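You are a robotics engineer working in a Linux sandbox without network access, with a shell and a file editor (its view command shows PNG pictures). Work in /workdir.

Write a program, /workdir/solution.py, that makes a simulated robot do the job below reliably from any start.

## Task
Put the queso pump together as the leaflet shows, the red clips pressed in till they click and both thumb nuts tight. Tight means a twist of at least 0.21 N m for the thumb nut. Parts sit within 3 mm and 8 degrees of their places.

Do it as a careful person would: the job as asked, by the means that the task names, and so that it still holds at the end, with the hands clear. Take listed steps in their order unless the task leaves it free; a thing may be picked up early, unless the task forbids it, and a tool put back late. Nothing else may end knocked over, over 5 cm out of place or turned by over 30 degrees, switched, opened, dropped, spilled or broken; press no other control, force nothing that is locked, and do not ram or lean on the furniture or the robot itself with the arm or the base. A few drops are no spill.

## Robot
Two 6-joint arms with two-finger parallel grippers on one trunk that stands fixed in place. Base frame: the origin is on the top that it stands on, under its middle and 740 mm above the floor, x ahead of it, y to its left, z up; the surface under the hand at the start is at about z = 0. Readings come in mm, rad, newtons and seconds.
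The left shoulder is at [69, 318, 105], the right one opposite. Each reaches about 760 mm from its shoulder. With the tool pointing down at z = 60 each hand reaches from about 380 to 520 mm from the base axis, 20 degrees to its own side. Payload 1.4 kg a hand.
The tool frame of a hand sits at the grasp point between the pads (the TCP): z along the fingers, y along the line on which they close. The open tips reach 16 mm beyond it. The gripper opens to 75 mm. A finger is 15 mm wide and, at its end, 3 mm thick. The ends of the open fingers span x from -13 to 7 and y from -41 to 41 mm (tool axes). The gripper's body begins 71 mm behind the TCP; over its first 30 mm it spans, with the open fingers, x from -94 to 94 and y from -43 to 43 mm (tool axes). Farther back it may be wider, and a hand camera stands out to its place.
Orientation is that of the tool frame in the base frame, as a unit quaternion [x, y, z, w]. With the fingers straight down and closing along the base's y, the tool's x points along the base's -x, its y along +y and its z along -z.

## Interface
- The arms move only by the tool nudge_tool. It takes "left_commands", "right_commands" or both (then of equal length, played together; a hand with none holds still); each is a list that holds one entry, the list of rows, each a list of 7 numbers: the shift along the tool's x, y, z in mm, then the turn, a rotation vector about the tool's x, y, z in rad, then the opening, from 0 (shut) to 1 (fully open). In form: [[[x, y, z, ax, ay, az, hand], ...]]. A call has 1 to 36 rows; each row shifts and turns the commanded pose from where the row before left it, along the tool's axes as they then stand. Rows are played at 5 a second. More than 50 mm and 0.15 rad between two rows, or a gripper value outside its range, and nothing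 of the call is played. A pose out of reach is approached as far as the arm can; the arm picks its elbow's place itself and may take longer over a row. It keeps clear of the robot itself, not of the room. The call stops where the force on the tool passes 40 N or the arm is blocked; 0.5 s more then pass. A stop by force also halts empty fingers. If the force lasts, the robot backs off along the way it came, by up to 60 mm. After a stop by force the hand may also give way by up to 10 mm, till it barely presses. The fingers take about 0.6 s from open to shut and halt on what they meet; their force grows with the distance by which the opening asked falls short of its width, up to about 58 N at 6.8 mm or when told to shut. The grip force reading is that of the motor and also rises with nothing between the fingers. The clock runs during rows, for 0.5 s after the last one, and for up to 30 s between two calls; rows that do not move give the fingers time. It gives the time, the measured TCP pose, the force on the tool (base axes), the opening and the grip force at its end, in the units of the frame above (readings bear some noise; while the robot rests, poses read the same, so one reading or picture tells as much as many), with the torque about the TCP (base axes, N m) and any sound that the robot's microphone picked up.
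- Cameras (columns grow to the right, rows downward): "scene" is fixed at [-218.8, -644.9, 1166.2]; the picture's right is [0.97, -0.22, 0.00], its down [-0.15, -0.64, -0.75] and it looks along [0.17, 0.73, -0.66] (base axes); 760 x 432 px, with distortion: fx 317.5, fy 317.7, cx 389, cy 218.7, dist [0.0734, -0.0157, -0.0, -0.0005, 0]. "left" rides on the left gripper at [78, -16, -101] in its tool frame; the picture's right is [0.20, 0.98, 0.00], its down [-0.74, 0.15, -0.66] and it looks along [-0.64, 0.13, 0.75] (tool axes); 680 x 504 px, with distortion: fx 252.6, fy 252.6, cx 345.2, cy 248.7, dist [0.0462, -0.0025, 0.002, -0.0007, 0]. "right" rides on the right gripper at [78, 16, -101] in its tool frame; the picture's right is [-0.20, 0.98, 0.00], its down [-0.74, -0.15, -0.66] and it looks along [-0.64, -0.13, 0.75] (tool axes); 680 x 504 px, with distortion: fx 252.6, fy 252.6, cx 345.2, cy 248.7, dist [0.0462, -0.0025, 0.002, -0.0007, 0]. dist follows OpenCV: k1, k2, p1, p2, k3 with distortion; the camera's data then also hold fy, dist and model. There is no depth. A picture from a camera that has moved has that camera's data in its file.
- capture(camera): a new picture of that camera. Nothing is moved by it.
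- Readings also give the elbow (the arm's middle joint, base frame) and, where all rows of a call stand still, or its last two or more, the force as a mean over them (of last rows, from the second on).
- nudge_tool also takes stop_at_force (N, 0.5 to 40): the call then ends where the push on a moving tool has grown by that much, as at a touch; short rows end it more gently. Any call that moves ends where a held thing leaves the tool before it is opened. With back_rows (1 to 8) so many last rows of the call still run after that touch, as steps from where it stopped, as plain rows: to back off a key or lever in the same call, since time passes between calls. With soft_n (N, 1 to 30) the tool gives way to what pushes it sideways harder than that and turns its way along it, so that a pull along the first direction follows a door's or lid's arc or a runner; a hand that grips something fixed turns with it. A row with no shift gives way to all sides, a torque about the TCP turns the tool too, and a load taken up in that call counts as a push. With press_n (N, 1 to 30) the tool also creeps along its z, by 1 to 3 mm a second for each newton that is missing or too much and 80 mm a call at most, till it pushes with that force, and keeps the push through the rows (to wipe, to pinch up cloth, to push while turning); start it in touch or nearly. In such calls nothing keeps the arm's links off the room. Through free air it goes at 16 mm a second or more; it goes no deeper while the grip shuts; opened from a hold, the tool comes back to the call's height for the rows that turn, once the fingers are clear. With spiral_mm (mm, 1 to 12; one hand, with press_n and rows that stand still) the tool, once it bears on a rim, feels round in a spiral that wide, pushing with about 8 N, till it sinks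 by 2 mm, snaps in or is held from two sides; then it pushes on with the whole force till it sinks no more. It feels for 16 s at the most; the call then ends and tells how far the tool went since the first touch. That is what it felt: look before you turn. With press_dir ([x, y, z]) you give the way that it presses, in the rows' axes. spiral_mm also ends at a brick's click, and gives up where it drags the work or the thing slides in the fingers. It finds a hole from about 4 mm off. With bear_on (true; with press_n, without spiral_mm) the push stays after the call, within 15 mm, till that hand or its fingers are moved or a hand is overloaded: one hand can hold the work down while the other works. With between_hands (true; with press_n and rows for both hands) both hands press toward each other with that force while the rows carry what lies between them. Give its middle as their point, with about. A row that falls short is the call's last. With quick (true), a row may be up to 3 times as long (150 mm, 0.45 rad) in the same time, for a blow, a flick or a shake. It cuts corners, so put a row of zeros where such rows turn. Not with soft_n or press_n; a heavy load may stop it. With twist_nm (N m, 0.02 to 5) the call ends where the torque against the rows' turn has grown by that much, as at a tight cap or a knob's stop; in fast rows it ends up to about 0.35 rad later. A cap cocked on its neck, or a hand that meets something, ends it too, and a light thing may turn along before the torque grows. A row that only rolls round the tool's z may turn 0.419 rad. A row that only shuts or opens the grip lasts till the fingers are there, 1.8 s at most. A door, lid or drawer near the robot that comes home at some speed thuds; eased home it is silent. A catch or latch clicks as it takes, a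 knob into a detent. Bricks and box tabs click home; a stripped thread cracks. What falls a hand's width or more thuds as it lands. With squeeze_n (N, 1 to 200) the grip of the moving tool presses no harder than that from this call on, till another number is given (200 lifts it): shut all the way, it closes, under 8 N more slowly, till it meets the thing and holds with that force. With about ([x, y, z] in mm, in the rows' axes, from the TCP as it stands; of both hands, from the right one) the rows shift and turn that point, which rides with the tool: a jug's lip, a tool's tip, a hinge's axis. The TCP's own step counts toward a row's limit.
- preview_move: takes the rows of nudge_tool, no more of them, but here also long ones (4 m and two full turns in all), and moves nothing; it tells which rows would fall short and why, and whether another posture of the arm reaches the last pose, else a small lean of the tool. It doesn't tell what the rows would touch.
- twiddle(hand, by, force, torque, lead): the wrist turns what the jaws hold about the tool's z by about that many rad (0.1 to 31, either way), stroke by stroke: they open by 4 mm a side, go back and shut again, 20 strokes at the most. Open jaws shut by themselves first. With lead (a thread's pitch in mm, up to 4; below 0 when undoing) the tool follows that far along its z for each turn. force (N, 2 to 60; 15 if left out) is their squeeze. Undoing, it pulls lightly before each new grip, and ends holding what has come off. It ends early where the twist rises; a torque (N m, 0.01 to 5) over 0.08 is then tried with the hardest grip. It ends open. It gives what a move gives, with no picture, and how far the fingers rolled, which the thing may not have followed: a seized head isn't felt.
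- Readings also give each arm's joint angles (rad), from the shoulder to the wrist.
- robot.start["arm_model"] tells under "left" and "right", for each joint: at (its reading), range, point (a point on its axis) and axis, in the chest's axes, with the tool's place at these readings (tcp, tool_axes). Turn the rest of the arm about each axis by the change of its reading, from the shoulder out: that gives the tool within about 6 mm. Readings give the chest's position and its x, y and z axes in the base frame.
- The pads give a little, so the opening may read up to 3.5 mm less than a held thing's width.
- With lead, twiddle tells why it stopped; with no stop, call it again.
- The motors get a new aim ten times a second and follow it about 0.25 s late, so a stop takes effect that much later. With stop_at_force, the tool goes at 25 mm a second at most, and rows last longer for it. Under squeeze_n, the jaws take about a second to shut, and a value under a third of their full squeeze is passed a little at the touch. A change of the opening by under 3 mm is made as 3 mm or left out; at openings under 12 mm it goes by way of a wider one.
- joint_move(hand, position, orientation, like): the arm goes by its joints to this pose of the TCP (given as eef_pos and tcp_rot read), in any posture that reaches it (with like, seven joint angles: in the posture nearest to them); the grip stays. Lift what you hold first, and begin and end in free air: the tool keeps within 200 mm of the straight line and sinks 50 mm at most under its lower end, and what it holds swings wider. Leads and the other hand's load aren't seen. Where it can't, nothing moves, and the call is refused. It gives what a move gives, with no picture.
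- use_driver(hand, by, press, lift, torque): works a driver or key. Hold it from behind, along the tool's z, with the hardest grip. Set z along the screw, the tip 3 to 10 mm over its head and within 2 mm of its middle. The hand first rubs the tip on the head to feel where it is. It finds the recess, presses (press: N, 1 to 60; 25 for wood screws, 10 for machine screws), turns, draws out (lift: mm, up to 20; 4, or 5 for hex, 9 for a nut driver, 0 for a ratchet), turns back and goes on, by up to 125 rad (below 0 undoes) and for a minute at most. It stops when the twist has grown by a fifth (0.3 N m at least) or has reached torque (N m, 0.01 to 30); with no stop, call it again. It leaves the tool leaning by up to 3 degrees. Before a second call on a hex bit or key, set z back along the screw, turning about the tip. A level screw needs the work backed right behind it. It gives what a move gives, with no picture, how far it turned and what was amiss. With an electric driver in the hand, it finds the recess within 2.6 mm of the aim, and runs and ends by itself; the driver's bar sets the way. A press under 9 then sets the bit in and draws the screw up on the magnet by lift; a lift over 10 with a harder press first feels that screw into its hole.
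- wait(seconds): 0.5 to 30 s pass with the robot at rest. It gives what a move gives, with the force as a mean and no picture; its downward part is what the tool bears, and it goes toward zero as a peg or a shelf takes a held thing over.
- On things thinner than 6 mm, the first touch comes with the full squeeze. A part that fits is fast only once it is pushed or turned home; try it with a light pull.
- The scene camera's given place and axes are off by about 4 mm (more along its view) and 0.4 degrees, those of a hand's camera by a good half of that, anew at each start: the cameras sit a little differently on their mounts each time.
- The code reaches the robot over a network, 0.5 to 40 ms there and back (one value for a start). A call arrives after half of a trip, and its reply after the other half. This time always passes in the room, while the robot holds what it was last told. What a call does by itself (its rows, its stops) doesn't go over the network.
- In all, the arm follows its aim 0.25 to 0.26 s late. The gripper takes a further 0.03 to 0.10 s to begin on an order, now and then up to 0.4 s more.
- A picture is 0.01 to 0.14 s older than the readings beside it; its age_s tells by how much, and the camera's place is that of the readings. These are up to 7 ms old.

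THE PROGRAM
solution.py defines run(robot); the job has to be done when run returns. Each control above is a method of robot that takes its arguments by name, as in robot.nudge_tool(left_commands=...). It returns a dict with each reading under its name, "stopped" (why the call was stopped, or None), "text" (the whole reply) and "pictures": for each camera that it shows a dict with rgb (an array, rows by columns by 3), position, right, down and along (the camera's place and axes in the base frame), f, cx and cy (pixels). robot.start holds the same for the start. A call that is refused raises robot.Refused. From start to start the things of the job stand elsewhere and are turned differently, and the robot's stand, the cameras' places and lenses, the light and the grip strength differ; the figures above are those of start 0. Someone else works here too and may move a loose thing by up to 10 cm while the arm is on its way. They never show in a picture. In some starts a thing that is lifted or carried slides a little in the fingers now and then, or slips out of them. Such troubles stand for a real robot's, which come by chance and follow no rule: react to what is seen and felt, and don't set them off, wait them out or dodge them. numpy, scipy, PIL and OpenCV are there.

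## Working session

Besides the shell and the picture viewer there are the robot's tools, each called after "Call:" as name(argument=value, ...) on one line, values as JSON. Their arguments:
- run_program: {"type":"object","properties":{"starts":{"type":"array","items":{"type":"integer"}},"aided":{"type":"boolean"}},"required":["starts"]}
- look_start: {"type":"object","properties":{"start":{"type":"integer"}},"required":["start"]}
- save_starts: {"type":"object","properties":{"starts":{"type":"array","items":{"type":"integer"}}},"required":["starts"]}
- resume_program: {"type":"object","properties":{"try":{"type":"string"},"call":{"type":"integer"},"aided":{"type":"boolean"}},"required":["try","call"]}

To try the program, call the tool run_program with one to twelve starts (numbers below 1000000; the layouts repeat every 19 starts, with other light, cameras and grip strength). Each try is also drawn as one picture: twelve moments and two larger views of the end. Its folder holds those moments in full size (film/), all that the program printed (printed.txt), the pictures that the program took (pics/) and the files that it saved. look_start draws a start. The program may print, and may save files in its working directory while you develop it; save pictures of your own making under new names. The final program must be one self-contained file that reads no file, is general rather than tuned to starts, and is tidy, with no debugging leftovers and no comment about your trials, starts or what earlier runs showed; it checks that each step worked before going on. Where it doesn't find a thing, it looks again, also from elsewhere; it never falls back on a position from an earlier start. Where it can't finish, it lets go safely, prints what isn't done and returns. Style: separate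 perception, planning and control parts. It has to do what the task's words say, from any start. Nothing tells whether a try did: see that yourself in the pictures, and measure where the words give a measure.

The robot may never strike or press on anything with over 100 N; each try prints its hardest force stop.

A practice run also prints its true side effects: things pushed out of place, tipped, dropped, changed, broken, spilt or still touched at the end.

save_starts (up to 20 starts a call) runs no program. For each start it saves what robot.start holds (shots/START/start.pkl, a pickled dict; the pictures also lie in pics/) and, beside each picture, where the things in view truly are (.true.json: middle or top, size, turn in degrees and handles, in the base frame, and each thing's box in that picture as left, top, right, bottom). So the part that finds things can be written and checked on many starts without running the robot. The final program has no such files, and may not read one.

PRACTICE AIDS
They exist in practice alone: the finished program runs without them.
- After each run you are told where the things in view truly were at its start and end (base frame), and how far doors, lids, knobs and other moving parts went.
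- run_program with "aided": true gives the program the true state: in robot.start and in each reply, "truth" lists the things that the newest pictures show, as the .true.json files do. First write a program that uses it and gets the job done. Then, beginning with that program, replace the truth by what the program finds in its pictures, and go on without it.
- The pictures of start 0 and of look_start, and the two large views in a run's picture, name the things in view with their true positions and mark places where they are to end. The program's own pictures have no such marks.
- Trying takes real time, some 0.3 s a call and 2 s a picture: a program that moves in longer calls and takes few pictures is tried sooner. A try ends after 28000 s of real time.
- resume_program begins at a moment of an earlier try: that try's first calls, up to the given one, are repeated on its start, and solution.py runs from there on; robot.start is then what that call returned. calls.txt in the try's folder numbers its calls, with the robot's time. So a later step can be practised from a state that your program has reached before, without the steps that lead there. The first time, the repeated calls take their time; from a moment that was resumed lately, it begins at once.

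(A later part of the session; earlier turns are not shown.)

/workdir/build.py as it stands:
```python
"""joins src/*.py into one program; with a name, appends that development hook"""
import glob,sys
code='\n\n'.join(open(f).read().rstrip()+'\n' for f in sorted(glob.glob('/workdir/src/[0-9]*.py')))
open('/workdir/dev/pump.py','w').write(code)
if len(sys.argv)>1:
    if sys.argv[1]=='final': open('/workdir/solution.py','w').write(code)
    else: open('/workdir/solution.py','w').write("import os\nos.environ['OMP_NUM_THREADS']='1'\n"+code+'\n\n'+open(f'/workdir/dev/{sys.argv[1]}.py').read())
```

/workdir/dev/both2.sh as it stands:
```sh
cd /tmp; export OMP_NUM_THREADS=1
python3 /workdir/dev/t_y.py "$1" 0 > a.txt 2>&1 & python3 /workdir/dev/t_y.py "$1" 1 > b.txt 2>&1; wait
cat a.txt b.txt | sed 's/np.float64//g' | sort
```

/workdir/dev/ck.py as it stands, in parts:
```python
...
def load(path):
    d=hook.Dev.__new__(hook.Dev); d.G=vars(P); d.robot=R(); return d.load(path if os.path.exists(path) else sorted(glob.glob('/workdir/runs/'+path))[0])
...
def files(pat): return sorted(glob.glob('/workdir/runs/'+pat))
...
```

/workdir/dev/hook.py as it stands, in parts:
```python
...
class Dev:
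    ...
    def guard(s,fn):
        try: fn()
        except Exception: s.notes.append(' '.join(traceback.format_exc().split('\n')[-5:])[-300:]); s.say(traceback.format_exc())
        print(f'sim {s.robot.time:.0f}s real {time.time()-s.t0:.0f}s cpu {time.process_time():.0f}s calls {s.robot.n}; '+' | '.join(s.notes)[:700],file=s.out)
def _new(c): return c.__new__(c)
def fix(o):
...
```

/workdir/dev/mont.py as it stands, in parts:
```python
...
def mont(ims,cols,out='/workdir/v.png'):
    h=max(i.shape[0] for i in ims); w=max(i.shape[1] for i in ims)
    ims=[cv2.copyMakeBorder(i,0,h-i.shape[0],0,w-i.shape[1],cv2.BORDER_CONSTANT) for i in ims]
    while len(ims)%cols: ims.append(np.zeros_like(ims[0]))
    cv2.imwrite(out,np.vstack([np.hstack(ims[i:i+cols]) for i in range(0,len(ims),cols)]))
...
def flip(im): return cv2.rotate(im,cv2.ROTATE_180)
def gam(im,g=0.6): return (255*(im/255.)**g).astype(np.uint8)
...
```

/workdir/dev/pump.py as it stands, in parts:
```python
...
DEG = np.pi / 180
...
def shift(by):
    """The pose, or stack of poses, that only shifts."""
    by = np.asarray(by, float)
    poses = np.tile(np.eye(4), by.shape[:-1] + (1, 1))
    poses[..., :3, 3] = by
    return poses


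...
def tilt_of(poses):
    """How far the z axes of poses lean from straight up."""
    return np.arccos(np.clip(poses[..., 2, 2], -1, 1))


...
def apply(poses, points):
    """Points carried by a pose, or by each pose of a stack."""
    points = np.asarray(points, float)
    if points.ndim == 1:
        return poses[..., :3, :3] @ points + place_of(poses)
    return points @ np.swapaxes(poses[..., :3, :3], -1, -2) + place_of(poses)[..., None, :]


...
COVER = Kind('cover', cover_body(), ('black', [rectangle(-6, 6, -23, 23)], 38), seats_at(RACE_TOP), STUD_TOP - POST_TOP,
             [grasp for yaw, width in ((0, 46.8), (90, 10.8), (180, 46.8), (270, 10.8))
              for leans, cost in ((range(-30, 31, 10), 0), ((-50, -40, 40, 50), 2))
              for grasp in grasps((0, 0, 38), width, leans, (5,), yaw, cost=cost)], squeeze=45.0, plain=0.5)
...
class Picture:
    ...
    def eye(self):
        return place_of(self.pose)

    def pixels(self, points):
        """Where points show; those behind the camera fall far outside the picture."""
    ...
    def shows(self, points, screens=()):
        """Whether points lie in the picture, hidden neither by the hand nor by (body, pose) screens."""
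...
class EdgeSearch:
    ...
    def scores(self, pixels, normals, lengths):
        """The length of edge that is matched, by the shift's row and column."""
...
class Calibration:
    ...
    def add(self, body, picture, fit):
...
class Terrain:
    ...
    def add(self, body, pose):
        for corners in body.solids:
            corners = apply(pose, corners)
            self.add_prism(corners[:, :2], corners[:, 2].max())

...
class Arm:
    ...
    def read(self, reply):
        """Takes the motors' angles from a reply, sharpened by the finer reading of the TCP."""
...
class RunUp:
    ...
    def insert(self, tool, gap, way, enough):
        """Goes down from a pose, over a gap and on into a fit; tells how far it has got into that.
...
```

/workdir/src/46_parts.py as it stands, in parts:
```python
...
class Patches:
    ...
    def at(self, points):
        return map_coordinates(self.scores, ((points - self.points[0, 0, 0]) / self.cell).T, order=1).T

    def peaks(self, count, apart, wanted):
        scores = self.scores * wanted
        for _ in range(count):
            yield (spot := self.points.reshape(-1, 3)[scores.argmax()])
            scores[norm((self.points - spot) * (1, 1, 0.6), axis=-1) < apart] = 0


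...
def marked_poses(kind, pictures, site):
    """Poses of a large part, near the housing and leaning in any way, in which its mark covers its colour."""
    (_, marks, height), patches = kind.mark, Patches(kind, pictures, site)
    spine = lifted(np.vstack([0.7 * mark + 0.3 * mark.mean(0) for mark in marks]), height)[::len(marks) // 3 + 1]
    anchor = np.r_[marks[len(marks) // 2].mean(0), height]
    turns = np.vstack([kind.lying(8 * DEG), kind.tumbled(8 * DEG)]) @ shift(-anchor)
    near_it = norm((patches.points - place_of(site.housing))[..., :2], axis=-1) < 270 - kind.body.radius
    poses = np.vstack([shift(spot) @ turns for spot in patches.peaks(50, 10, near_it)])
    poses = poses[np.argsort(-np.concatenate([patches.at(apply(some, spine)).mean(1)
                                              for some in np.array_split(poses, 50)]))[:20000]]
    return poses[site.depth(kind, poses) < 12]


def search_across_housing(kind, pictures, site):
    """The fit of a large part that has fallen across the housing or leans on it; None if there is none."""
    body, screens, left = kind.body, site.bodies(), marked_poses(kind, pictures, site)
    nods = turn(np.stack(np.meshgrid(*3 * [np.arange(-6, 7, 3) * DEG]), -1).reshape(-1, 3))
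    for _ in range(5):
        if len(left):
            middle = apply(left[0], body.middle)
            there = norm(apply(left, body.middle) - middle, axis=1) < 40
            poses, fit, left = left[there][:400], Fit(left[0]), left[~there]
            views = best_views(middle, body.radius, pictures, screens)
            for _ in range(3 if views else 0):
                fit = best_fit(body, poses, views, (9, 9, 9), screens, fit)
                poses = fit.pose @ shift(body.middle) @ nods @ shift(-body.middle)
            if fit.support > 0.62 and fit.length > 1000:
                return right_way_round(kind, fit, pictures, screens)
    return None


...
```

Call:
run_program(starts=[284,285,286,287,288,289])

```text
start 284: the program did not end by itself; ended at 253 s after 124 calls; force stops 0; side effects: none; picture: runs/038_start284/film.png
truly, at the start (base frame, mm): pump housing middle [325.0, 350.0, 70.0], turned -90.0 degrees; bronze bush middle [203.0, 477.0, 17.0], turned -128.0 degrees; black rotor middle [447.0, 566.0, 29.0], turned 107.0 degrees; white roller middle [173.0, 10.0, 10.0], turned -139.0 degrees; blue retainer middle [295.0, 619.0, 22.0], turned -178.0 degrees; pump tube middle [156.0, 662.0, 15.0], turned -74.0 degrees; clear cover middle [411.0, 135.0, 35.0], turned -90.0 degrees; red tube clip middle [183.0, 357.0, 18.0], turned -10.0 degrees; thumb nut middle [171.0, 219.0, 21.0], turned -88.0 degrees; thumb nut middle [296.0, 130.0, 21.0], turned -90.0 degrees; loose red shirt middle [272.0, -147.0, 44.0], its own corners (two of the hem, then the upper outer ends) [[177.0, -157.0, 5.0], [282.0, -128.0, 2.0], [192.0, -277.0, 12.0], [202.0, -88.0, 1.0]], the middle of its top edge [383.0, -180.0, 5.0], 12%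 lying open; brown prep board middle [436.0, 350.0, 6.0], turned -90.0 degrees
truly, at the end (base frame, mm): pump housing middle [325.0, 350.0, 70.0], turned -90.0 degrees; bronze bush middle [203.0, 477.0, 17.0], turned -128.0 degrees; black rotor middle [447.0, 566.0, 29.0], turned 107.0 degrees; white roller middle [453.0, 466.0, 22.0], turned 126.0 degrees; white roller middle [392.0, 465.0, 22.0], turned 109.0 degrees; white roller middle [173.0, 10.0, 10.0], turned -139.0 degrees; white roller middle [397.0, 27.0, 22.0], turned -174.0 degrees; blue retainer middle [295.0, 619.0, 22.0], turned -177.0 degrees; pump tube middle [302.0, 349.0, 77.0], turned -90.0 degrees; clear cover middle [311.0, 362.0, 119.0], turned -129.0 degrees; red tube clip middle [183.0, 357.0, 18.0], turned -10.0 degrees; red tube clip middle [337.0, 11.0, 15.0], turned 137.0 degrees; thumb nut middle [171.0, 219.0, 21.0], turned -88.0 degrees; thumb nut middle [296.0, 130.0, 21.0], turned -90.0 degrees; loose red shirt middle [272.0, -147.0, 44.0], its own corners (two of the hem, then the upper outer ends) [[177.0, -157.0, 5.0], [282.0, -128.0, 2.0], [192.0, -277.0, 12.0], [202.0, -88.0, 1.0]], the middle of its top edge [383.0, -180.0, 5.0], 12% lying open; brown prep board middle [436.0, 350.0, 6.0], turned -90.0 degrees

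start 285: the program ran to its end; ended at 178 s after 96 calls; force stops 0; side effects: none; picture: runs/038_start285/film.png
truly, at the start (base frame, mm): pump housing middle [325.0, 350.0, 70.0], turned -90.0 degrees; bronze bush middle [160.0, 583.0, 13.0], turned 63.0 degrees; black rotor middle [311.0, 500.0, 29.0], turned -90.0 degrees; white roller middle [249.0, 519.0, 22.0], turned -78.0 degrees; white roller middle [147.0, 673.0, 9.0], turned 85.0 degrees; white roller middle [145.0, 81.0, 10.0], turned 92.0 degrees; white roller middle [388.0, 24.0, 22.0], turned 173.0 degrees; blue retainer middle [256.0, 679.0, 22.0], turned -156.0 degrees; pump tube middle [421.0, 572.0, 19.0], turned 0.0 degrees; clear cover middle [411.0, 135.0, 35.0], turned -90.0 degrees; red tube clip middle [157.0, 248.0, 14.0], turned -166.0 degrees; red tube clip middle [252.0, 111.0, 18.0], turned 140.0 degrees; thumb nut middle [180.0, 432.0, 21.0], turned 88.0 degrees; thumb nut middle [280.0, -23.0, 9.0], turned -56.0 degrees; loose red shirt middle [272.0, -147.0, 44.0], its own corners (two of the hem, then the upper outer ends) [[177.0, -157.0, 5.0], [282.0, -128.0, 2.0], [192.0, -277.0, 12.0], [202.0, -88.0, 1.0]], the middle of its top edge [383.0, -180.0, 5.0], 12% lying open; brown prep board middle [436.0, 350.0, 6.0], turned -90.0 degrees
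truly, at the end (base frame, mm): pump housing middle [325.0, 350.0, 70.0], turned -90.0 degrees; bronze bush middle [160.0, 583.0, 13.0], turned 63.0 degrees; black rotor middle [311.0, 500.0, 29.0], turned -90.0 degrees; white roller middle [249.0, 519.0, 22.0], turned -78.0 degrees; white roller middle [147.0, 673.0, 9.0], turned 85.0 degrees; white roller middle [145.0, 81.0, 10.0], turned 92.0 degrees; white roller middle [388.0, 24.0, 22.0], turned 173.0 degrees; blue retainer middle [256.0, 679.0, 22.0], turned -156.0 degrees; pump tube middle [302.0, 350.0, 77.0], turned -90.0 degrees; clear cover middle [337.0, 351.0, 110.0], turned -90.0 degrees; red tube clip middle [157.0, 248.0, 14.0], turned -166.0 degrees; red tube clip middle [252.0, 111.0, 18.0], turned 140.0 degrees; thumb nut middle [180.0, 432.0, 21.0], turned 88.0 degrees; thumb nut middle [280.0, -23.0, 9.0], turned -56.0 degrees; loose red shirt middle [272.0, -147.0, 44.0], its own corners (two of the hem, then the upper outer ends) [[177.0, -157.0, 5.0], [282.0, -128.0, 2.0], [192.0, -277.0, 12.0], [202.0, -88.0, 1.0]], the middle of its top edge [383.0, -180.0, 5.0], 12% lying open
sim 178s real 243s cpu 29s calls 96; [96] not done: bush, rotor, roller, retainer, clip, nut

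start 286: the program ran to its end; ended at 283 s after 153 calls; force stops 0; side effects: none; picture: runs/038_start286/film.png
truly, at the start (base frame, mm): pump housing middle [325.0, -50.0, 70.0], turned -90.0 degrees; bronze bush middle [186.0, 276.0, 17.0], turned 147.0 degrees; black rotor middle [250.0, 118.0, 29.0], turned 101.0 degrees; white roller middle [478.0, 61.0, 22.0], turned 59.0 degrees; white roller middle [191.0, 164.0, 22.0], turned -148.0 degrees; white roller middle [180.0, -360.0, 22.0], turned -95.0 degrees; white roller middle [315.0, -313.0, 22.0], turned -172.0 degrees; blue retainer middle [314.0, 244.0, 22.0], turned -55.0 degrees; pump tube middle [421.0, 172.0, 19.0], turned 0.0 degrees; clear cover middle [411.0, -265.0, 35.0], turned -90.0 degrees; red tube clip middle [79.0, -53.0, 6.0], turned 41.0 degrees; red tube clip middle [285.0, -387.0, 15.0], turned 44.0 degrees; thumb nut middle [183.0, -19.0, 21.0], turned -69.0 degrees; thumb nut middle [463.0, -90.0, 21.0], turned 62.0 degrees; brown prep board middle [436.0, -50.0, 6.0], turned -90.0 degrees; loose red shirt middle [272.0, -547.0, 44.0], its own corners (two of the hem, then the upper outer ends) [[177.0, -557.0, 5.0], [282.0, -528.0, 2.0], [192.0, -677.0, 12.0], [202.0, -488.0, 1.0]], the middle of its top edge [383.0, -580.0, 5.0], 12% lying open
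truly, at the end (base frame, mm): pump housing middle [325.0, -50.0, 70.0], turned -90.0 degrees; bronze bush middle [186.0, 276.0, 17.0], turned 147.0 degrees; black rotor middle [250.0, 118.0, 29.0], turned 101.0 degrees; white roller middle [478.0, 61.0, 22.0], turned 59.0 degrees; white roller middle [191.0, 164.0, 22.0], turned -148.0 degrees; white roller middle [180.0, -360.0, 22.0], turned -95.0 degrees; white roller middle [315.0, -313.0, 22.0], turned -172.0 degrees; blue retainer middle [314.0, 244.0, 22.0], turned -55.0 degrees; pump tube middle [302.0, -50.0, 77.0], turned -90.0 degrees; clear cover middle [336.0, -50.0, 110.0], turned -90.0 degrees; red tube clip middle [79.0, -53.0, 6.0], turned 41.0 degrees; red tube clip middle [285.0, -387.0, 14.0], turned 44.0 degrees; thumb nut middle [183.0, -19.0, 21.0], turned -69.0 degrees; thumb nut middle [463.0, -90.0, 21.0], turned 62.0 degrees; loose red shirt middle [272.0, -547.0, 44.0], its own corners (two of the hem, then the upper outer ends) [[177.0, -557.0, 5.0], [282.0, -528.0, 2.0], [192.0, -677.0, 12.0], [202.0, -488.0, 1.0]], the middle of its top edge [383.0, -580.0, 5.0], 12% lying open
sim 282s real 366s cpu 37s calls 153; [99] cover: it is not where it was | [153] not done: bush, rotor, roller, retainer, clip, nut

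start 287: the program ran to its end; ended at 291 s after 142 calls; force stops 0; side effects: none; picture: runs/038_start287/film.png
truly, at the start (base frame, mm): pump housing middle [300.0, 279.0, 70.0], turned 79.0 degrees; black rotor middle [295.0, 534.0, 29.0], turned -91.0 degrees; white roller middle [214.0, 44.0, 22.0], turned 2.0 degrees; white roller middle [307.0, 133.0, 22.0], turned -94.0 degrees; blue retainer middle [398.0, 687.0, 20.0], turned 52.0 degrees; pump tube middle [421.0, 552.0, 19.0], turned -6.0 degrees; clear cover middle [398.0, 69.0, 35.0], turned -95.0 degrees; red tube clip middle [174.0, 180.0, 18.0], turned -137.0 degrees; red tube clip middle [428.0, 298.0, 18.0], turned -89.0 degrees; thumb nut middle [140.0, 228.0, 9.0], turned -102.0 degrees; brown prep board middle [436.0, 350.0, 6.0], turned -90.0 degrees; queso pump leaflet middle [603.0, 350.0, 145.0], turned -90.0 degrees; loose red shirt middle [272.0, -147.0, 44.0], its own corners (two of the hem, then the upper outer ends) [[177.0, -157.0, 5.0], [282.0, -128.0, 2.0], [192.0, -277.0, 12.0], [202.0, -88.0, 1.0]], the middle of its top edge [383.0, -180.0, 5.0], 12% lying open
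truly, at the end (base frame, mm): pump housing middle [300.0, 279.0, 70.0], turned 79.0 degrees; black rotor middle [295.0, 534.0, 29.0], turned -91.0 degrees; white roller middle [281.0, 617.0, 22.0], turned 34.0 degrees; white roller middle [214.0, 44.0, 22.0], turned 2.0 degrees; white roller middle [307.0, 133.0, 22.0], turned -94.0 degrees; blue retainer middle [398.0, 687.0, 20.0], turned 52.0 degrees; pump tube middle [323.0, 274.0, 77.0], turned 79.0 degrees; clear cover middle [289.0, 280.0, 110.0], turned 79.0 degrees; red tube clip middle [174.0, 180.0, 18.0], turned -137.0 degrees; red tube clip middle [428.0, 298.0, 18.0], turned -89.0 degrees; thumb nut middle [140.0, 228.0, 9.0], turned -102.0 degrees; loose red shirt middle [272.0, -147.0, 44.0], its own corners (two of the hem, then the upper outer ends) [[177.0, -157.0, 5.0], [282.0, -128.0, 2.0], [192.0, -277.0, 12.0], [202.0, -88.0, 1.0]], the middle of its top edge [383.0, -180.0, 5.0], 12% lying open
sim 291s real 416s cpu 59s calls 142; [66] tube: TEST DROP 93 | [142] not done: bush, rotor, roller, retainer, clip, nut

start 288: the program ran to its end; ended at 843 s after 287 calls; force stops 0; side effects: none; picture: runs/038_start288/film.png
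truly, at the start (base frame, mm): pump housing middle [309.0, 355.0, 70.0], turned -88.0 degrees; bronze bush middle [165.0, 571.0, 17.0], turned 81.0 degrees; black rotor middle [256.0, 661.0, 29.0], turned 9.0 degrees; white roller middle [458.0, 467.0, 22.0], turned 37.0 degrees; white roller middle [350.0, 505.0, 22.0], turned -39.0 degrees; white roller middle [191.0, -5.0, 9.0], turned -2.0 degrees; white roller middle [272.0, 30.0, 22.0], turned 117.0 degrees; blue retainer middle [404.0, 484.0, 22.0], turned -179.0 degrees; pump tube middle [415.0, 627.0, 19.0], turned 176.0 degrees; clear cover middle [401.0, 142.0, 35.0], turned -88.0 degrees; red tube clip middle [173.0, 386.0, 18.0], turned 125.0 degrees; red tube clip middle [160.0, 144.0, 18.0], turned -51.0 degrees; thumb nut middle [263.0, 196.0, 21.0], turned -38.0 degrees; thumb nut middle [286.0, 134.0, 21.0], turned -88.0 degrees; loose red shirt middle [272.0, -147.0, 44.0], its own corners (two of the hem, then the upper outer ends) [[177.0, -157.0, 5.0], [282.0, -128.0, 2.0], [192.0, -277.0, 12.0], [202.0, -88.0, 1.0]], the middle of its top edge [383.0, -180.0, 5.0], 12% lying open; brown prep board middle [420.0, 358.0, 6.0], turned -88.0 degrees
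truly, at the end (base frame, mm): pump housing middle [309.0, 355.0, 70.0], turned -88.0 degrees; bronze bush middle [165.0, 571.0, 17.0], turned 81.0 degrees; black rotor middle [256.0, 661.0, 29.0], turned 9.0 degrees; white roller middle [458.0, 467.0, 22.0], turned 37.0 degrees; white roller middle [191.0, -5.0, 9.0], turned -2.0 degrees; white roller middle [272.0, 30.0, 22.0], turned 117.0 degrees; blue retainer middle [404.0, 484.0, 22.0], turned -179.0 degrees; pump tube middle [286.0, 355.0, 77.0], turned -88.0 degrees; clear cover middle [107.0, 531.0, 24.0], turned -142.0 degrees; red tube clip middle [173.0, 386.0, 18.0], turned 125.0 degrees; red tube clip middle [160.0, 144.0, 18.0], turned -51.0 degrees; thumb nut middle [263.0, 196.0, 21.0], turned -38.0 degrees; thumb nut middle [286.0, 134.0, 21.0], turned -88.0 degrees; loose red shirt middle [272.0, -147.0, 44.0], its own corners (two of the hem, then the upper outer ends) [[177.0, -157.0, 5.0], [282.0, -128.0, 2.0], [192.0, -277.0, 12.0], [202.0, -88.0, 1.0]], the middle of its top edge [383.0, -180.0, 5.0], 12% lying open
sim 843s real 1140s cpu 330s calls 287; [93] cover: TEST DROP 115 | [120] cover: TEST DROP 101 | [161] cover: it is not where it was | [174] cover: it is not where it was | [285] the cover is nowhere in view | [287] not done: bush, rotor, roller, retainer, clip, cover, nut

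start 289: the program ran to its end; ended at 404 s after 209 calls; force stops 0; side effects: none; picture: runs/038_start289/film.png
truly, at the start (base frame, mm): pump housing middle [327.0, 352.0, 70.0], turned -89.0 degrees; bronze bush middle [470.0, 414.0, 17.0], turned -119.0 degrees; black rotor middle [415.0, 533.0, 29.0], turned -62.0 degrees; white roller middle [262.0, 697.0, 9.0], turned -172.0 degrees; white roller middle [144.0, 479.0, 9.0], turned 89.0 degrees; white roller middle [223.0, -14.0, 9.0], turned 180.0 degrees; white roller middle [247.0, 108.0, 22.0], turned -3.0 degrees; blue retainer middle [308.0, 567.0, 22.0], turned -84.0 degrees; pump tube middle [464.0, 668.0, 19.0], turned 114.0 degrees; clear cover middle [411.0, 135.0, 35.0], turned -90.0 degrees; red tube clip middle [159.0, 159.0, 15.0], turned -76.0 degrees; red tube clip middle [319.0, 140.0, 18.0], turned -150.0 degrees; thumb nut middle [155.0, 388.0, 14.0], turned 127.0 degrees; thumb nut middle [358.0, 10.0, 14.0], turned 178.0 degrees; loose red shirt middle [272.0, -147.0, 44.0], its own corners (two of the hem, then the upper outer ends) [[177.0, -157.0, 5.0], [282.0, -128.0, 2.0], [192.0, -277.0, 12.0], [202.0, -88.0, 1.0]], the middle of its top edge [383.0, -180.0, 5.0], 12% lying open; brown prep board middle [436.0, 350.0, 6.0], turned -90.0 degrees
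truly, at the end (base frame, mm): pump housing middle [327.0, 352.0, 70.0], turned -89.0 degrees; bronze bush middle [470.0, 414.0, 17.0], turned -119.0 degrees; black rotor middle [415.0, 533.0, 29.0], turned -62.0 degrees; white roller middle [262.0, 697.0, 9.0], turned -172.0 degrees; white roller middle [223.0, -14.0, 9.0], turned 180.0 degrees; white roller middle [247.0, 108.0, 22.0], turned -3.0 degrees; blue retainer middle [308.0, 567.0, 22.0], turned -84.0 degrees; pump tube middle [302.0, 351.0, 77.0], turned -90.0 degrees; clear cover middle [338.0, 353.0, 110.0], turned -89.0 degrees; red tube clip middle [159.0, 159.0, 15.0], turned -76.0 degrees; red tube clip middle [319.0, 140.0, 18.0], turned -150.0 degrees; thumb nut middle [155.0, 388.0, 14.0], turned 127.0 degrees; thumb nut middle [358.0, 10.0, 14.0], turned 178.0 degrees; loose red shirt middle [272.0, -147.0, 44.0], its own corners (two of the hem, then the upper outer ends) [[177.0, -157.0, 5.0], [282.0, -128.0, 2.0], [192.0, -277.0, 12.0], [202.0, -88.0, 1.0]], the middle of its top edge [383.0, -180.0, 5.0], 12% lying open
sim 404s real 549s cpu 69s calls 209; [122] cover: TEST DROP 71 | [163] cover: TEST DROP 29 | [209] not done: bush, rotor, roller, retainer, clip, nut
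```

```bash
cd /workdir; ls runs/038_start284 | tail -12; cat runs/038_start284/printed.txt | tail -20; tail -8 runs/038_start284/log.txt | cut -c1-200; tail -4 runs/038_start284/calls.txt; free -m; ulimit -a | grep -i "mem\|cpu"
```

```text
ck_0072_tube.pkl
ck_0079_picked_cover.pkl
ck_0095_onh_cover.pkl
ck_0100_insp_cover.pkl
ck_0107_picked_cover.pkl
film
film.png
log.txt
ov
pics
printed.txt
solution.py
[108 221s] places 3 left cost 1.0 seat 0 w 11/25 at [326. 348. 133.] lean 19
[110 226s] !! cover: TEST DROP 32
[113 231s]   outright after 15 moved [ 0.2 -0.6 -0.1] heading [-0.3  0.8 -1.   1.   0.7  0.1]
[124 252s]   housing 0.55/1717 [-0.2 -0.1 -0.2] [-0.   0.  -0.2]deg
[124 252s]   housing 0.56/1703 [-0.1  0.3 -0.1] [ 0.1  0.2 -0. ]deg
[124 252s] !! the housing is not where it was
[124 252s]   housing 0.54/1863 [-0.  -0.  -0.1] [-0.   0.1 -0. ]deg
[124 252s]   housing 0.51/1497 [ 0.  0. -1.] [0.1 0.3 0. ]deg
121 249.1 s nudge_tool
122 249.1 s capture
123 252.5 s nudge_tool
124 252.6 s capture
               total        used        free      shared  buff/cache   available
Mem:            3984         378        3590          13         277        3605
Swap:              0           0           0
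max locked memory           (kbytes, -l) 8192
max memory size             (kbytes, -m) unlimited
cpu time                   (seconds, -t) unlimited
virtual memory              (kbytes, -v) unlimited
```

```bash
cd /workdir; for r in 287 288 289; do echo == $r; grep "on housing\|!!\|hunt\|follow_part\|DONE" runs/038_start$r/log.txt | grep -v "housing is not where" | cut -c1-170 | sed 's/np.float64//; s/array//' | tail -22; done
```

```text
== 287
[40 92s]  follow_part tube True 0.96/773 0.97/785 [415.  551.9  19.6] tilt 0 ov1
[42 99s]  follow_part tube True 0.95/1432 0.94/635 [414.8 551.1  20.2] tilt 0 ov2
[58 129s]  follow_part tube True 0.97/810 0.97/810 [206.9 470.1  20. ] tilt 0 ov6
[66 146s] !! tube: TEST DROP 93
[79 166s] on housing tube ((0.9), ([223., 312.,  81.]), 56) ['ov9', 'ov10']
[83 195s]  follow_part tube True 0.91/1997 0.95/1023 [223.5 313.1  82.1] tilt 56 ov11
[85 198s]  follow_part tube True 0.91/2593 0.96/598 [223.5 313.3  82. ] tilt 56 ov14
[115 242s] DONE tube
[117 246s]  follow_part cover True 0.84/1081 0.84/1082 [389.8  67.6  35.2] tilt 0 ov22
[141 286s] DONE cover
[142 291s] !! not done: bush, rotor, roller, retainer, clip, nut
== 288
[41 97s]  follow_part tube True 0.95/905 0.95/906 [404.6 633.9  19.5] tilt 0 ov1
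[57 125s]  follow_part tube True 0.87/559 0.88/559 [375.  624.4  20. ] tilt 0 ov5
[83 164s] DONE tube
[85 170s]  follow_part cover True 0.84/1552 0.84/1552 [397.8 149.3  35.5] tilt 0 ov12
[93 182s] !! cover: TEST DROP 115
[106 206s] on housing cover ((0.66), ([230., 451.,  71.]), 44) ['ov15', 'ov16']
[110 225s]  follow_part cover True 0.71/2843 0.61/1036 [229.6 450.9  71.8] tilt 43 ov17
[112 229s]  follow_part cover True 0.73/4137 0.81/1300 [229.6 451.2  72. ] tilt 43 ov20
[120 241s] !! cover: TEST DROP 101
[133 265s] on housing cover None ['ov23', 'ov24']
[158 376s] hunt cover True [-138.   73.   22.]
[161 390s]  follow_part cover False 0.42/1483 0.47/1476 [-138.5   73.    21.8] tilt 1 ov25
[161 390s] !! cover: it is not where it was
[170 407s] hunt cover True [-129.   34.   23.]
[174 418s]  follow_part cover False 0.35/2641 0.35/1066 [-128.9   34.2   22.8] tilt 1 ov26
[174 418s] !! cover: it is not where it was
[229 608s] hunt cover False False
[285 823s] hunt cover False False
[285 823s] !! the cover is nowhere in view
[287 843s] !! not done: bush, rotor, roller, retainer, clip, cover, nut
== 289
[42 94s]  follow_part tube True 0.94/873 0.94/874 [461.4 669.9  19.5] tilt 0 ov1
[60 127s]  follow_part tube True 0.80/621 0.81/620 [224.8 509.5  19.1] tilt 0 ov5
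[78 154s]  follow_part tube True 0.92/574 0.92/574 [215.1 599.7  19.5] tilt 0 ov9
[108 202s] DONE tube
[110 208s]  follow_part cover True 0.84/1572 0.84/1572 [409.  135.3  36. ] tilt 0 ov18
[122 226s] !! cover: TEST DROP 71
[135 252s] on housing cover ((0.84), ([270., 269.,  79.]), 41) ['ov21', 'ov22']
[139 275s]  follow_part cover True 0.77/2547 0.75/1290 [270.1 268.8  79.5] tilt 40 ov23
[141 279s]  follow_part cover True 0.76/3696 0.74/1179 [270.2 268.9  79.5] tilt 41 ov26
[155 304s]  follow_part cover True 0.72/1619 0.73/1618 [225.7 510.8  36. ] tilt 0 ov30
[163 316s] !! cover: TEST DROP 29
[176 338s] on housing cover ((0.84), ([329., 379., 118.]), 14) ['ov33', 'ov34']
[180 361s]  follow_part cover True 0.77/3162 0.85/1286 [328.7 377.9 118.4] tilt 14 ov35
[182 364s]  follow_part cover True 0.76/4754 0.84/1577 [328.5 378.1 119.1] tilt 14 ov38
[208 400s] DONE cover
[209 404s] !! not done: bush, rotor, roller, retainer, clip, nut
```

```bash
cd /workdir; cat > dev/t_x.py <<'E'
import sys,resource; sys.path.insert(0,'/workdir/dev')
from ck import *
rss=lambda: resource.getrusage(0).ru_maxrss//1024
kind,pictures,site=load(files('038_start289/*onh_cover*')[0]); fix(site); print(len(COVER.skin),rss())
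t=time.time(); f=search_across_housing(kind,pictures,site); print(rss(),f and f.support,time.time()-t)
E
OMP_NUM_THREADS=1 python3 dev/t_x.py; python3 - <<'E'
p='/workdir/src/46_parts.py'; s=open(p).read()
old=s[s.index("    poses = np.vstack([shift(spot) @ turns for spot in patches.peaks(50"):s.index("def search_across_housing")]
new='''    poses, scores = [], []
    for spot in patches.peaks(50, 10, near_it):
        poses.append(shift(spot) @ turns[spot[2] + lowest > -6])
        scores.append(patches.at(apply(poses[-1], spine)).mean(1))
    return np.vstack(poses)[np.argsort(-np.concatenate(scores))[:10000]]


'''
s=s.replace(old,new)
s=s.replace('''    near_it = norm((patches.points''','''    lowest = apply(turns, kind.body.corners)[..., 2].min(1)
    near_it = norm((patches.points''')
open(p,'w').write(s)
p='/workdir/dev/hook.py'; s=open(p).read()
s=s.replace("cpu {time.process_time():.0f}s","cpu {time.process_time():.0f}s mem {__import__(\"resource\").getrusage(0).ru_maxrss//1024}")
open(p,'w').write(s)
E
python3 build.py; OMP_NUM_THREADS=1 python3 dev/t_x.py; python3 -c "import ast;ast.parse(open('/workdir/dev/hook.py').read())"; ls runs/038_start288 | grep miss | tr '\n' ' '
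```

```text
1299 91
1902 0.8350483584219884 16.917261123657227
1299 92
258 0.8341510015934237 13.715692520141602
ck_0149_miss_cover.pkl ck_0186_miss_cover.pkl ck_0192_miss_cover.pkl ck_0202_miss_cover.pkl ck_0208_miss_cover.pkl ck_0215_miss_cover.pkl ck_0222_miss_cover.pkl ck_0229_miss_cover.pkl ck_0241_miss_cover.pkl ck_0249_miss_cover.pkl ck_0256_miss_cover.pkl ck_0264_miss_cover.pkl ck_0273_miss_cover.pkl ck_0279_miss_cover.pkl ck_0285_miss_cover.pkl 
```

```bash
cd /workdir; cat > dev/t_y.py <<'E'
import sys; sys.path.insert(0,'/workdir/dev')
from ck import *
o=[]; seen=set(); truth=np.array([107,531,38.])
for f in files('038_start288/*miss_cover*')+files('038_start288/ck_0133_onh*'):
    r=load(f); kind,pictures,site=r[:3]
    for p in pictures:
        k=tuple(p.eye.round())
        if k in seen: continue
        seen.add(k); s=p.shows(truth+np.array([[0,0,0],[50,0,-10],[-50,0,-10],[0,50,-10],[0,-50,-10]]),site.furniture)
        if s[0]:
            print(f[-24:],k,s.sum(),round(norm(p.eye-truth)))
            im=gam(np.ascontiguousarray(p.rgb[:,:,::-1]),.7); cv2.circle(im,tuple(int(v) for v in p.pixels(truth)),4,(0,255,0),-1)
            o.append(flip(cv2.resize(im,None,fx=.45,fy=.45,interpolation=cv2.INTER_AREA)))
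print(len(seen)); mont(o[:10],5)
E
OMP_NUM_THREADS=1 python3 dev/t_y.py | sed 's/np.float64//g'
```

```text
8/ck_0149_miss_cover.pkl ((28.0), (414.0), (160.0)) 4 187
8/ck_0149_miss_cover.pkl ((-19.0), (299.0), (198.0)) 5 309
8/ck_0149_miss_cover.pkl ((146.0), (517.0), (198.0)) 5 165
8/ck_0149_miss_cover.pkl ((43.0), (379.0), (241.0)) 5 262
8/ck_0186_miss_cover.pkl ((113.0), (426.0), (238.0)) 5 226
8/ck_0192_miss_cover.pkl ((412.0), (187.0), (245.0)) 5 504
8/ck_0208_miss_cover.pkl ((93.0), (599.0), (192.0)) 3 169
8/ck_0215_miss_cover.pkl ((164.0), (762.0), (204.0)) 5 290
8/ck_0222_miss_cover.pkl ((266.0), (181.0), (222.0)) 5 426
8/ck_0222_miss_cover.pkl ((175.0), (485.0), (199.0)) 4 181
8/ck_0241_miss_cover.pkl ((115.0), (425.0), (239.0)) 5 227
8/ck_0264_miss_cover.pkl ((13.0), (618.0), (203.0)) 3 208
8/ck_0279_miss_cover.pkl ((132.0), (505.0), (187.0)) 2 153
8/ck_0279_miss_cover.pkl ((106.0), (234.0), (183.0)) 4 331
8/ck_0279_miss_cover.pkl ((248.0), (257.0), (252.0)) 5 375
88/ck_0133_onh_cover.pkl ((164.0), (294.0), (276.0)) 5 340
88/ck_0133_onh_cover.pkl ((80.0), (351.0), (254.0)) 5 282
59
```

View /workdir/v.png

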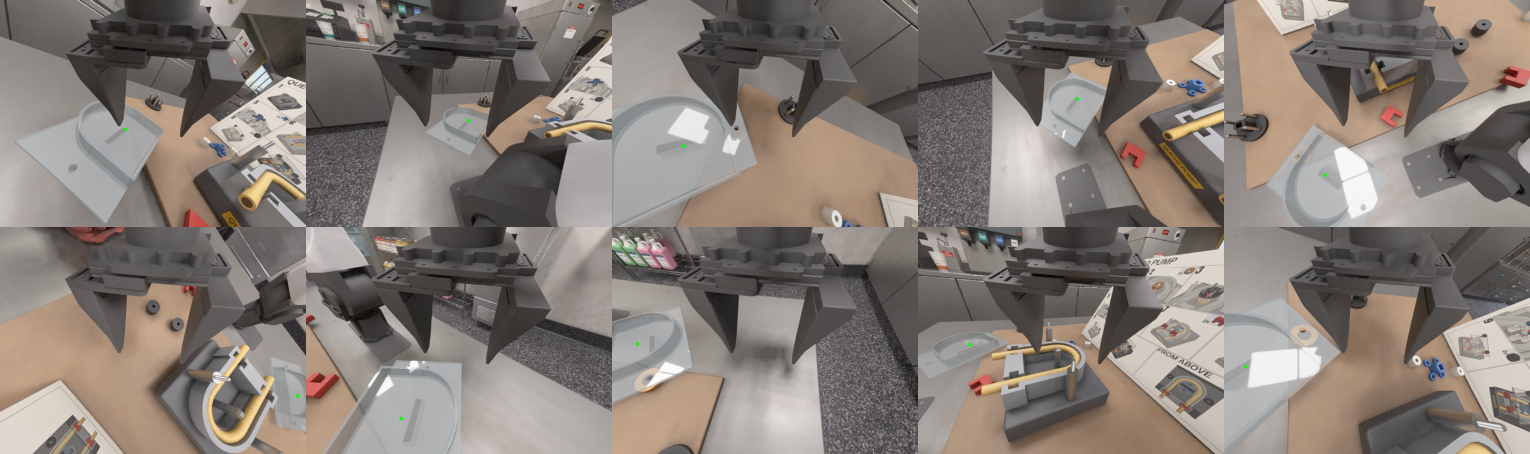

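```bash
cd /workdir; cat > dev/t_y.py <<'E'
import sys,re,resource; sys.path.insert(0,'/workdir/dev')
from ck import *
for f in files(sys.argv[1])[int(sys.argv[2])::2]:
    kind,pictures,site=load(f); fix(site); t=time.time()
    fit=(search_across_housing if kind.large else search_on_housing)(kind,pictures,site)
    n=int(f.split('ck_')[1][:4]); was=[l for l in open(os.path.dirname(f)+'/log.txt') if l.startswith(f'[{n} ') and 'on housing' in l]
    was=re.sub(r"np.float64|array|\['ov.*|[()]",'',was[0].split(kind.name)[1]).strip() if was else ''
    print(f[14:-4].replace('_onh',''),fit and f'{fit.support:.2f} {apply(fit.pose,kind.body.middle).round()} {tilt_of(fit.pose)/DEG:.0f}','| was',was,flush=True)
print('~mem',resource.getrusage(0).ru_maxrss//1024)
E
bash dev/both2.sh '03[678]_*/*onh*'; sed -n '/^class Patches/,/^def best_views/p' src/46_parts.py | sed -n '45,90p'
```

```text
036_start271/ck_0179_roller 0.89 [339.   2.  94.] 1 | was 0.89, [339.,   2.,  94.], 1
036_start271/ck_0506_clip None | was None
036_start273/ck_0317_retainer None | was None
036_start273/ck_0383_retainer None | was None
036_start279/ck_0159_roller None | was None
036_start279/ck_0641_nut None | was None
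037_start283/ck_0063_tube 0.91 [267. 236.  69.] 35 | was 0.91, [267., 236.,  69.], 35
037_start283/ck_0090_tube 0.92 [162. 232.  59.] 35 | was 0.55, [169., 230.,  60.], 36
037_start283/ck_0105_tube 0.85 [161. 233.  57.] 35 | was 0.86, [161., 233.,  57.], 35
037_start283/ck_0160_cover 0.73 [218. 460.  67.] 41 | was None
037_start283/ck_0297_cover 0.75 [283. 483.  54.] 21 | was None
037_start283/ck_0368_cover 0.83 [396. 381.  43.] 8 | was None
037_start283/ck_0463_cover 0.82 [397. 380.  44.] 8 | was None
037_start283/ck_0526_cover 0.83 [397. 381.  43.] 8 | was None
037_start283/ck_0574_cover 0.82 [196. 508.  46.] 3 | was None
037_start283/ck_0606_cover 0.73 [225. 449.  68.] 42 | was None
037_start283/ck_0675_cover 0.68 [222. 446.  66.] 41 | was None
037_start284/ck_0102_cover 0.73 [327. 255.  88.] 61 | was None
037_start284/ck_0172_cover 0.71 [406. 264.  63.] 34 | was None
037_start287/ck_0078_tube 0.90 [222. 312.  79.] 53 | was 0.9, [222., 312.,  79.], 53
037_start288/ck_0115_cover 0.76 [282. 346. 122.] 11 | was None
037_start288/ck_0236_cover None | was None
038_start284/ck_0095_cover 0.74 [281. 431. 107.] 43 | was 0.74, [281., 431., 107.], 43
038_start287/ck_0079_tube 0.90 [223. 312.  81.] 56 | was 0.9, [223., 312.,  81.], 56
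038_start288/ck_0106_cover 0.67 [230. 451.  71.] 43 | was 0.66, [230., 451.,  71.], 44
038_start288/ck_0133_cover None | was None
038_start289/ck_0135_cover 0.83 [270. 269.  79.] 41 | was 0.84, [270., 269.,  79.], 41
038_start289/ck_0176_cover 0.84 [329. 379. 118.] 14 | was 0.84, [329., 379., 118.], 14
~mem 266
~mem 272


def marked_poses(kind, pictures, site):
    """Poses of a large part, near the housing and leaning in any way, in which its mark covers its colour."""
    (_, marks, height), patches = kind.mark, Patches(kind, pictures, site)
    spine = lifted(np.vstack([0.7 * mark + 0.3 * mark.mean(0) for mark in marks]), height)[::len(marks) // 3 + 1]
    anchor = np.r_[marks[len(marks) // 2].mean(0), height]
    turns = np.vstack([kind.lying(8 * DEG), kind.tumbled(8 * DEG)]) @ shift(-anchor)
    lowest = apply(turns, kind.body.corners)[..., 2].min(1)
    near_it = norm((patches.points - place_of(site.housing))[..., :2], axis=-1) < 270 - kind.body.radius
    poses, scores = [], []
    for spot in patches.peaks(50, 10, near_it):
        poses.append(shift(spot) @ turns[spot[2] + lowest > -6])
        scores.append(patches.at(apply(poses[-1], spine)).mean(1))
    return np.vstack(poses)[np.argsort(-np.concatenate(scores))[:10000]]


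def search_across_housing(kind, pictures, site):
    """The fit of a large part that has fallen across the housing or leans on it; None if there is none."""
    body, screens, left = kind.body, site.bodies(), marked_poses(kind, pictures, site)
    nods = turn(np.stack(np.meshgrid(*3 * [np.arange(-6, 7, 3) * DEG]), -1).reshape(-1, 3))
    for _ in range(5):
        if len(left):
            middle = apply(left[0], body.middle)
            there = norm(apply(left, body.middle) - middle, axis=1) < 40
            poses, fit, left = left[there][:400], Fit(left[0]), left[~there]
            views = best_views(middle, body.radius, pictures, screens)
            for _ in range(3 if views else 0):
                fit = best_fit(body, poses, views, (9, 9, 9), screens, fit)
                poses = fit.pose @ shift(body.middle) @ nods @ shift(-body.middle)
            if fit.support > 0.62 and fit.length > 1000:
                return right_way_round(kind, fit, pictures, screens)
    return None


def best_views(middle, radius, pictures, screens, count=4):
```

```bash
cd /workdir; ls; ls src; wc -l src/*.py; cat build.py; awk 'length>120' src/*.py | head
```

```text
__pycache__
all_truth.txt
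build.py
dev
pics
runs
shots
solution.py
src
src_bak_024
src_bak_031
src_bak_032
src_bak_034
src_bak_036
start0
v.png
v2.png
v_0.15.png
v_0.5.png
v_1.0.png
00_head.py
10_geometry.py
20_shapes.py
25_parts.py
30_kinematics.py
40_picture.py
42_housing.py
44_site.py
46_parts.py
48_tracking.py
50_terrain.py
55_grasping.py
56_pushing.py
58_views.py
70_control.py
75_touch.py
80_crew.py
82_finding.py
85_handling.py
90_job.py
    58 src/00_head.py
    92 src/10_geometry.py
   301 src/20_shapes.py
   145 src/25_parts.py
   129 src/30_kinematics.py
   254 src/40_picture.py
   146 src/42_housing.py
   141 src/44_site.py
   285 src/46_parts.py
   116 src/48_tracking.py
   235 src/50_terrain.py
   184 src/55_grasping.py
    93 src/56_pushing.py
    62 src/58_views.py
   175 src/70_control.py
   173 src/75_touch.py
   106 src/80_crew.py
   169 src/82_finding.py
   282 src/85_handling.py
   109 src/90_job.py
  3255 total
"""joins src/*.py into one program; with a name, appends that development hook"""
import glob,sys
code='\n\n'.join(open(f).read().rstrip()+'\n' for f in sorted(glob.glob('/workdir/src/[0-9]*.py')))
open('/workdir/dev/pump.py','w').write(code)
if len(sys.argv)>1:
    if sys.argv[1]=='final': open('/workdir/solution.py','w').write(code)
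    else: open('/workdir/solution.py','w').write("import os\nos.environ['OMP_NUM_THREADS']='1'\n"+code+'\n\n'+open(f'/workdir/dev/{sys.argv[1]}.py').read())
```

```bash
cd /workdir; python3 build.py final && python3 -m py_compile solution.py && wc solution.py && tail -115 solution.py; cat dev/h_job.py
```

```text
  3293  18850 161703 solution.py
            raise Setback('it does not get tight')
        if not self.look_at_seat(nut, nut.seat)[0]:
            raise Setback('it is tight, but does not show on the cover')
        nut.home = True


# ----------------------------------------------------------------------------------------------
# Job: the leaflet's steps
# ----------------------------------------------------------------------------------------------

class Job:
    """Goes through the steps in their order, and tries a step again after a setback."""

    def __init__(self, crew):
        self.crew, self.site, self.handling = crew, crew.site, Handling(crew)

    def assemble(self):
        for kind in STEPS:
            if kind is TUBE:
                for later in AFTER_TUBE:
                    self.make_room(later)
            while self.left_to_do(kind):
                self.advance(kind)

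    def left_to_do(self, kind):
        open_seats = len(self.site.open_seats(kind))
        return 2 * open_seats + len(self.site.slack_nuts()) if kind is NUT else open_seats

    def advance(self, kind):
        """Gets one more part into its seat, or one more nut tight."""
        before = self.left_to_do(kind)
        if not self.persist(kind, self.site.loose, lambda: self.left_to_do(kind) < before, moves=48, mounting=True):
            raise Lost(f'the {kind.name} could not be put in')

    def make_room(self, kind):
        """Gets parts out of tight corners, while the tube does not yet bar the way."""
        def done():
            return not (self.crew.held or kind in self.site.missing or self.handling.cornered(kind))

        self.persist(kind, self.handling.cornered, done, moves=21, mounting=False)

    def persist(self, kind, wanted, done, moves, mounting):
        """Works on the wanted parts of a kind till it is done or too much has gone wrong; tells which."""
        setbacks, in_this_grasp, astray = 0, 0, False
        self.handling.begin_anew()
        for _ in range(moves):
            try:
                if astray:
                    find_housing_again(self.crew)
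                    astray = False
                elif done():
                    return True
                else:
                    self.next_move(kind, wanted, to_seat=mounting and in_this_grasp < 3)
            except SETBACKS as setback:
                print(f'{kind.name}: {setback}')
                astray = astray or isinstance(setback, Astray) or isinstance(setback, Blocked) and self.crew.by_housing
                setbacks, in_this_grasp = setbacks + 1, in_this_grasp + 1
                self.regain()
            if setbacks > moves / 3:
                break
            in_this_grasp *= self.crew.held is not None
        return done()

    def next_move(self, kind, wanted, to_seat):
        crew, site, held = self.crew, self.site, self.crew.held
        if site.slack_nuts():
            self.handling.screw_down(site.slack_nuts()[0])
        elif held:
            self.handling.deliver(to_seat and held.kind is kind)
        elif kind not in site.missing and (parts := wanted(kind)):
            self.handling.fetch(parts)
        elif not any(look_into_housing(crew, kind) or hunt(crew, kind, []) or site.loose(kind) for _ in range(2)):
            raise Lost(f'the {kind.name} is nowhere in view')

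    def regain(self):
        """Gets the hand clear after a setback, and notes where a part has slipped out of it."""
        crew, held = self.crew, self.crew.held
        with noted():
            if held:
                held.arm.grip(0, held.kind.squeeze)
            if held and held.arm.width < min(held.grasp.width - 7, 8):
                self.site.missing[held.kind], crew.held = place_of(held.pose), None
            if crew.working:
                crew.rise(crew.working)

    def withdraw(self):
        """Puts down what is still held, and takes the hands away."""
        for _ in range(4):
            try:
                if self.crew.held:
                    self.handling.deliver(to_seat=False)
                return self.crew.park()
            except SETBACKS as setback:
                print(setback)
                self.regain()

    def report(self):
        undone = [kind.name for kind in STEPS if self.left_to_do(kind)]
        print('not done: ' + ', '.join(undone) if undone else 'done: the pump is together and both nuts are tight')


def run(robot):
    overview = Picture(robot.start['pictures']['scene'])
    try:
        job = Job(Crew(robot, Site(find_board(robot, overview))))
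    except SETBACKS as setback:
        return print(f'nothing is done: {setback}')
    try:
        survey(job.crew, overview)
        job.assemble()
    except (*SETBACKS, Lost) as trouble:
        print(trouble)
    job.withdraw()
    job.report()
import sys; sys.path.insert(0,'/workdir/dev')
import hook
real_run=run
def run(robot):
    dev=hook.Dev(globals(),robot); dev.guard(lambda: real_run(dev.robot))
```

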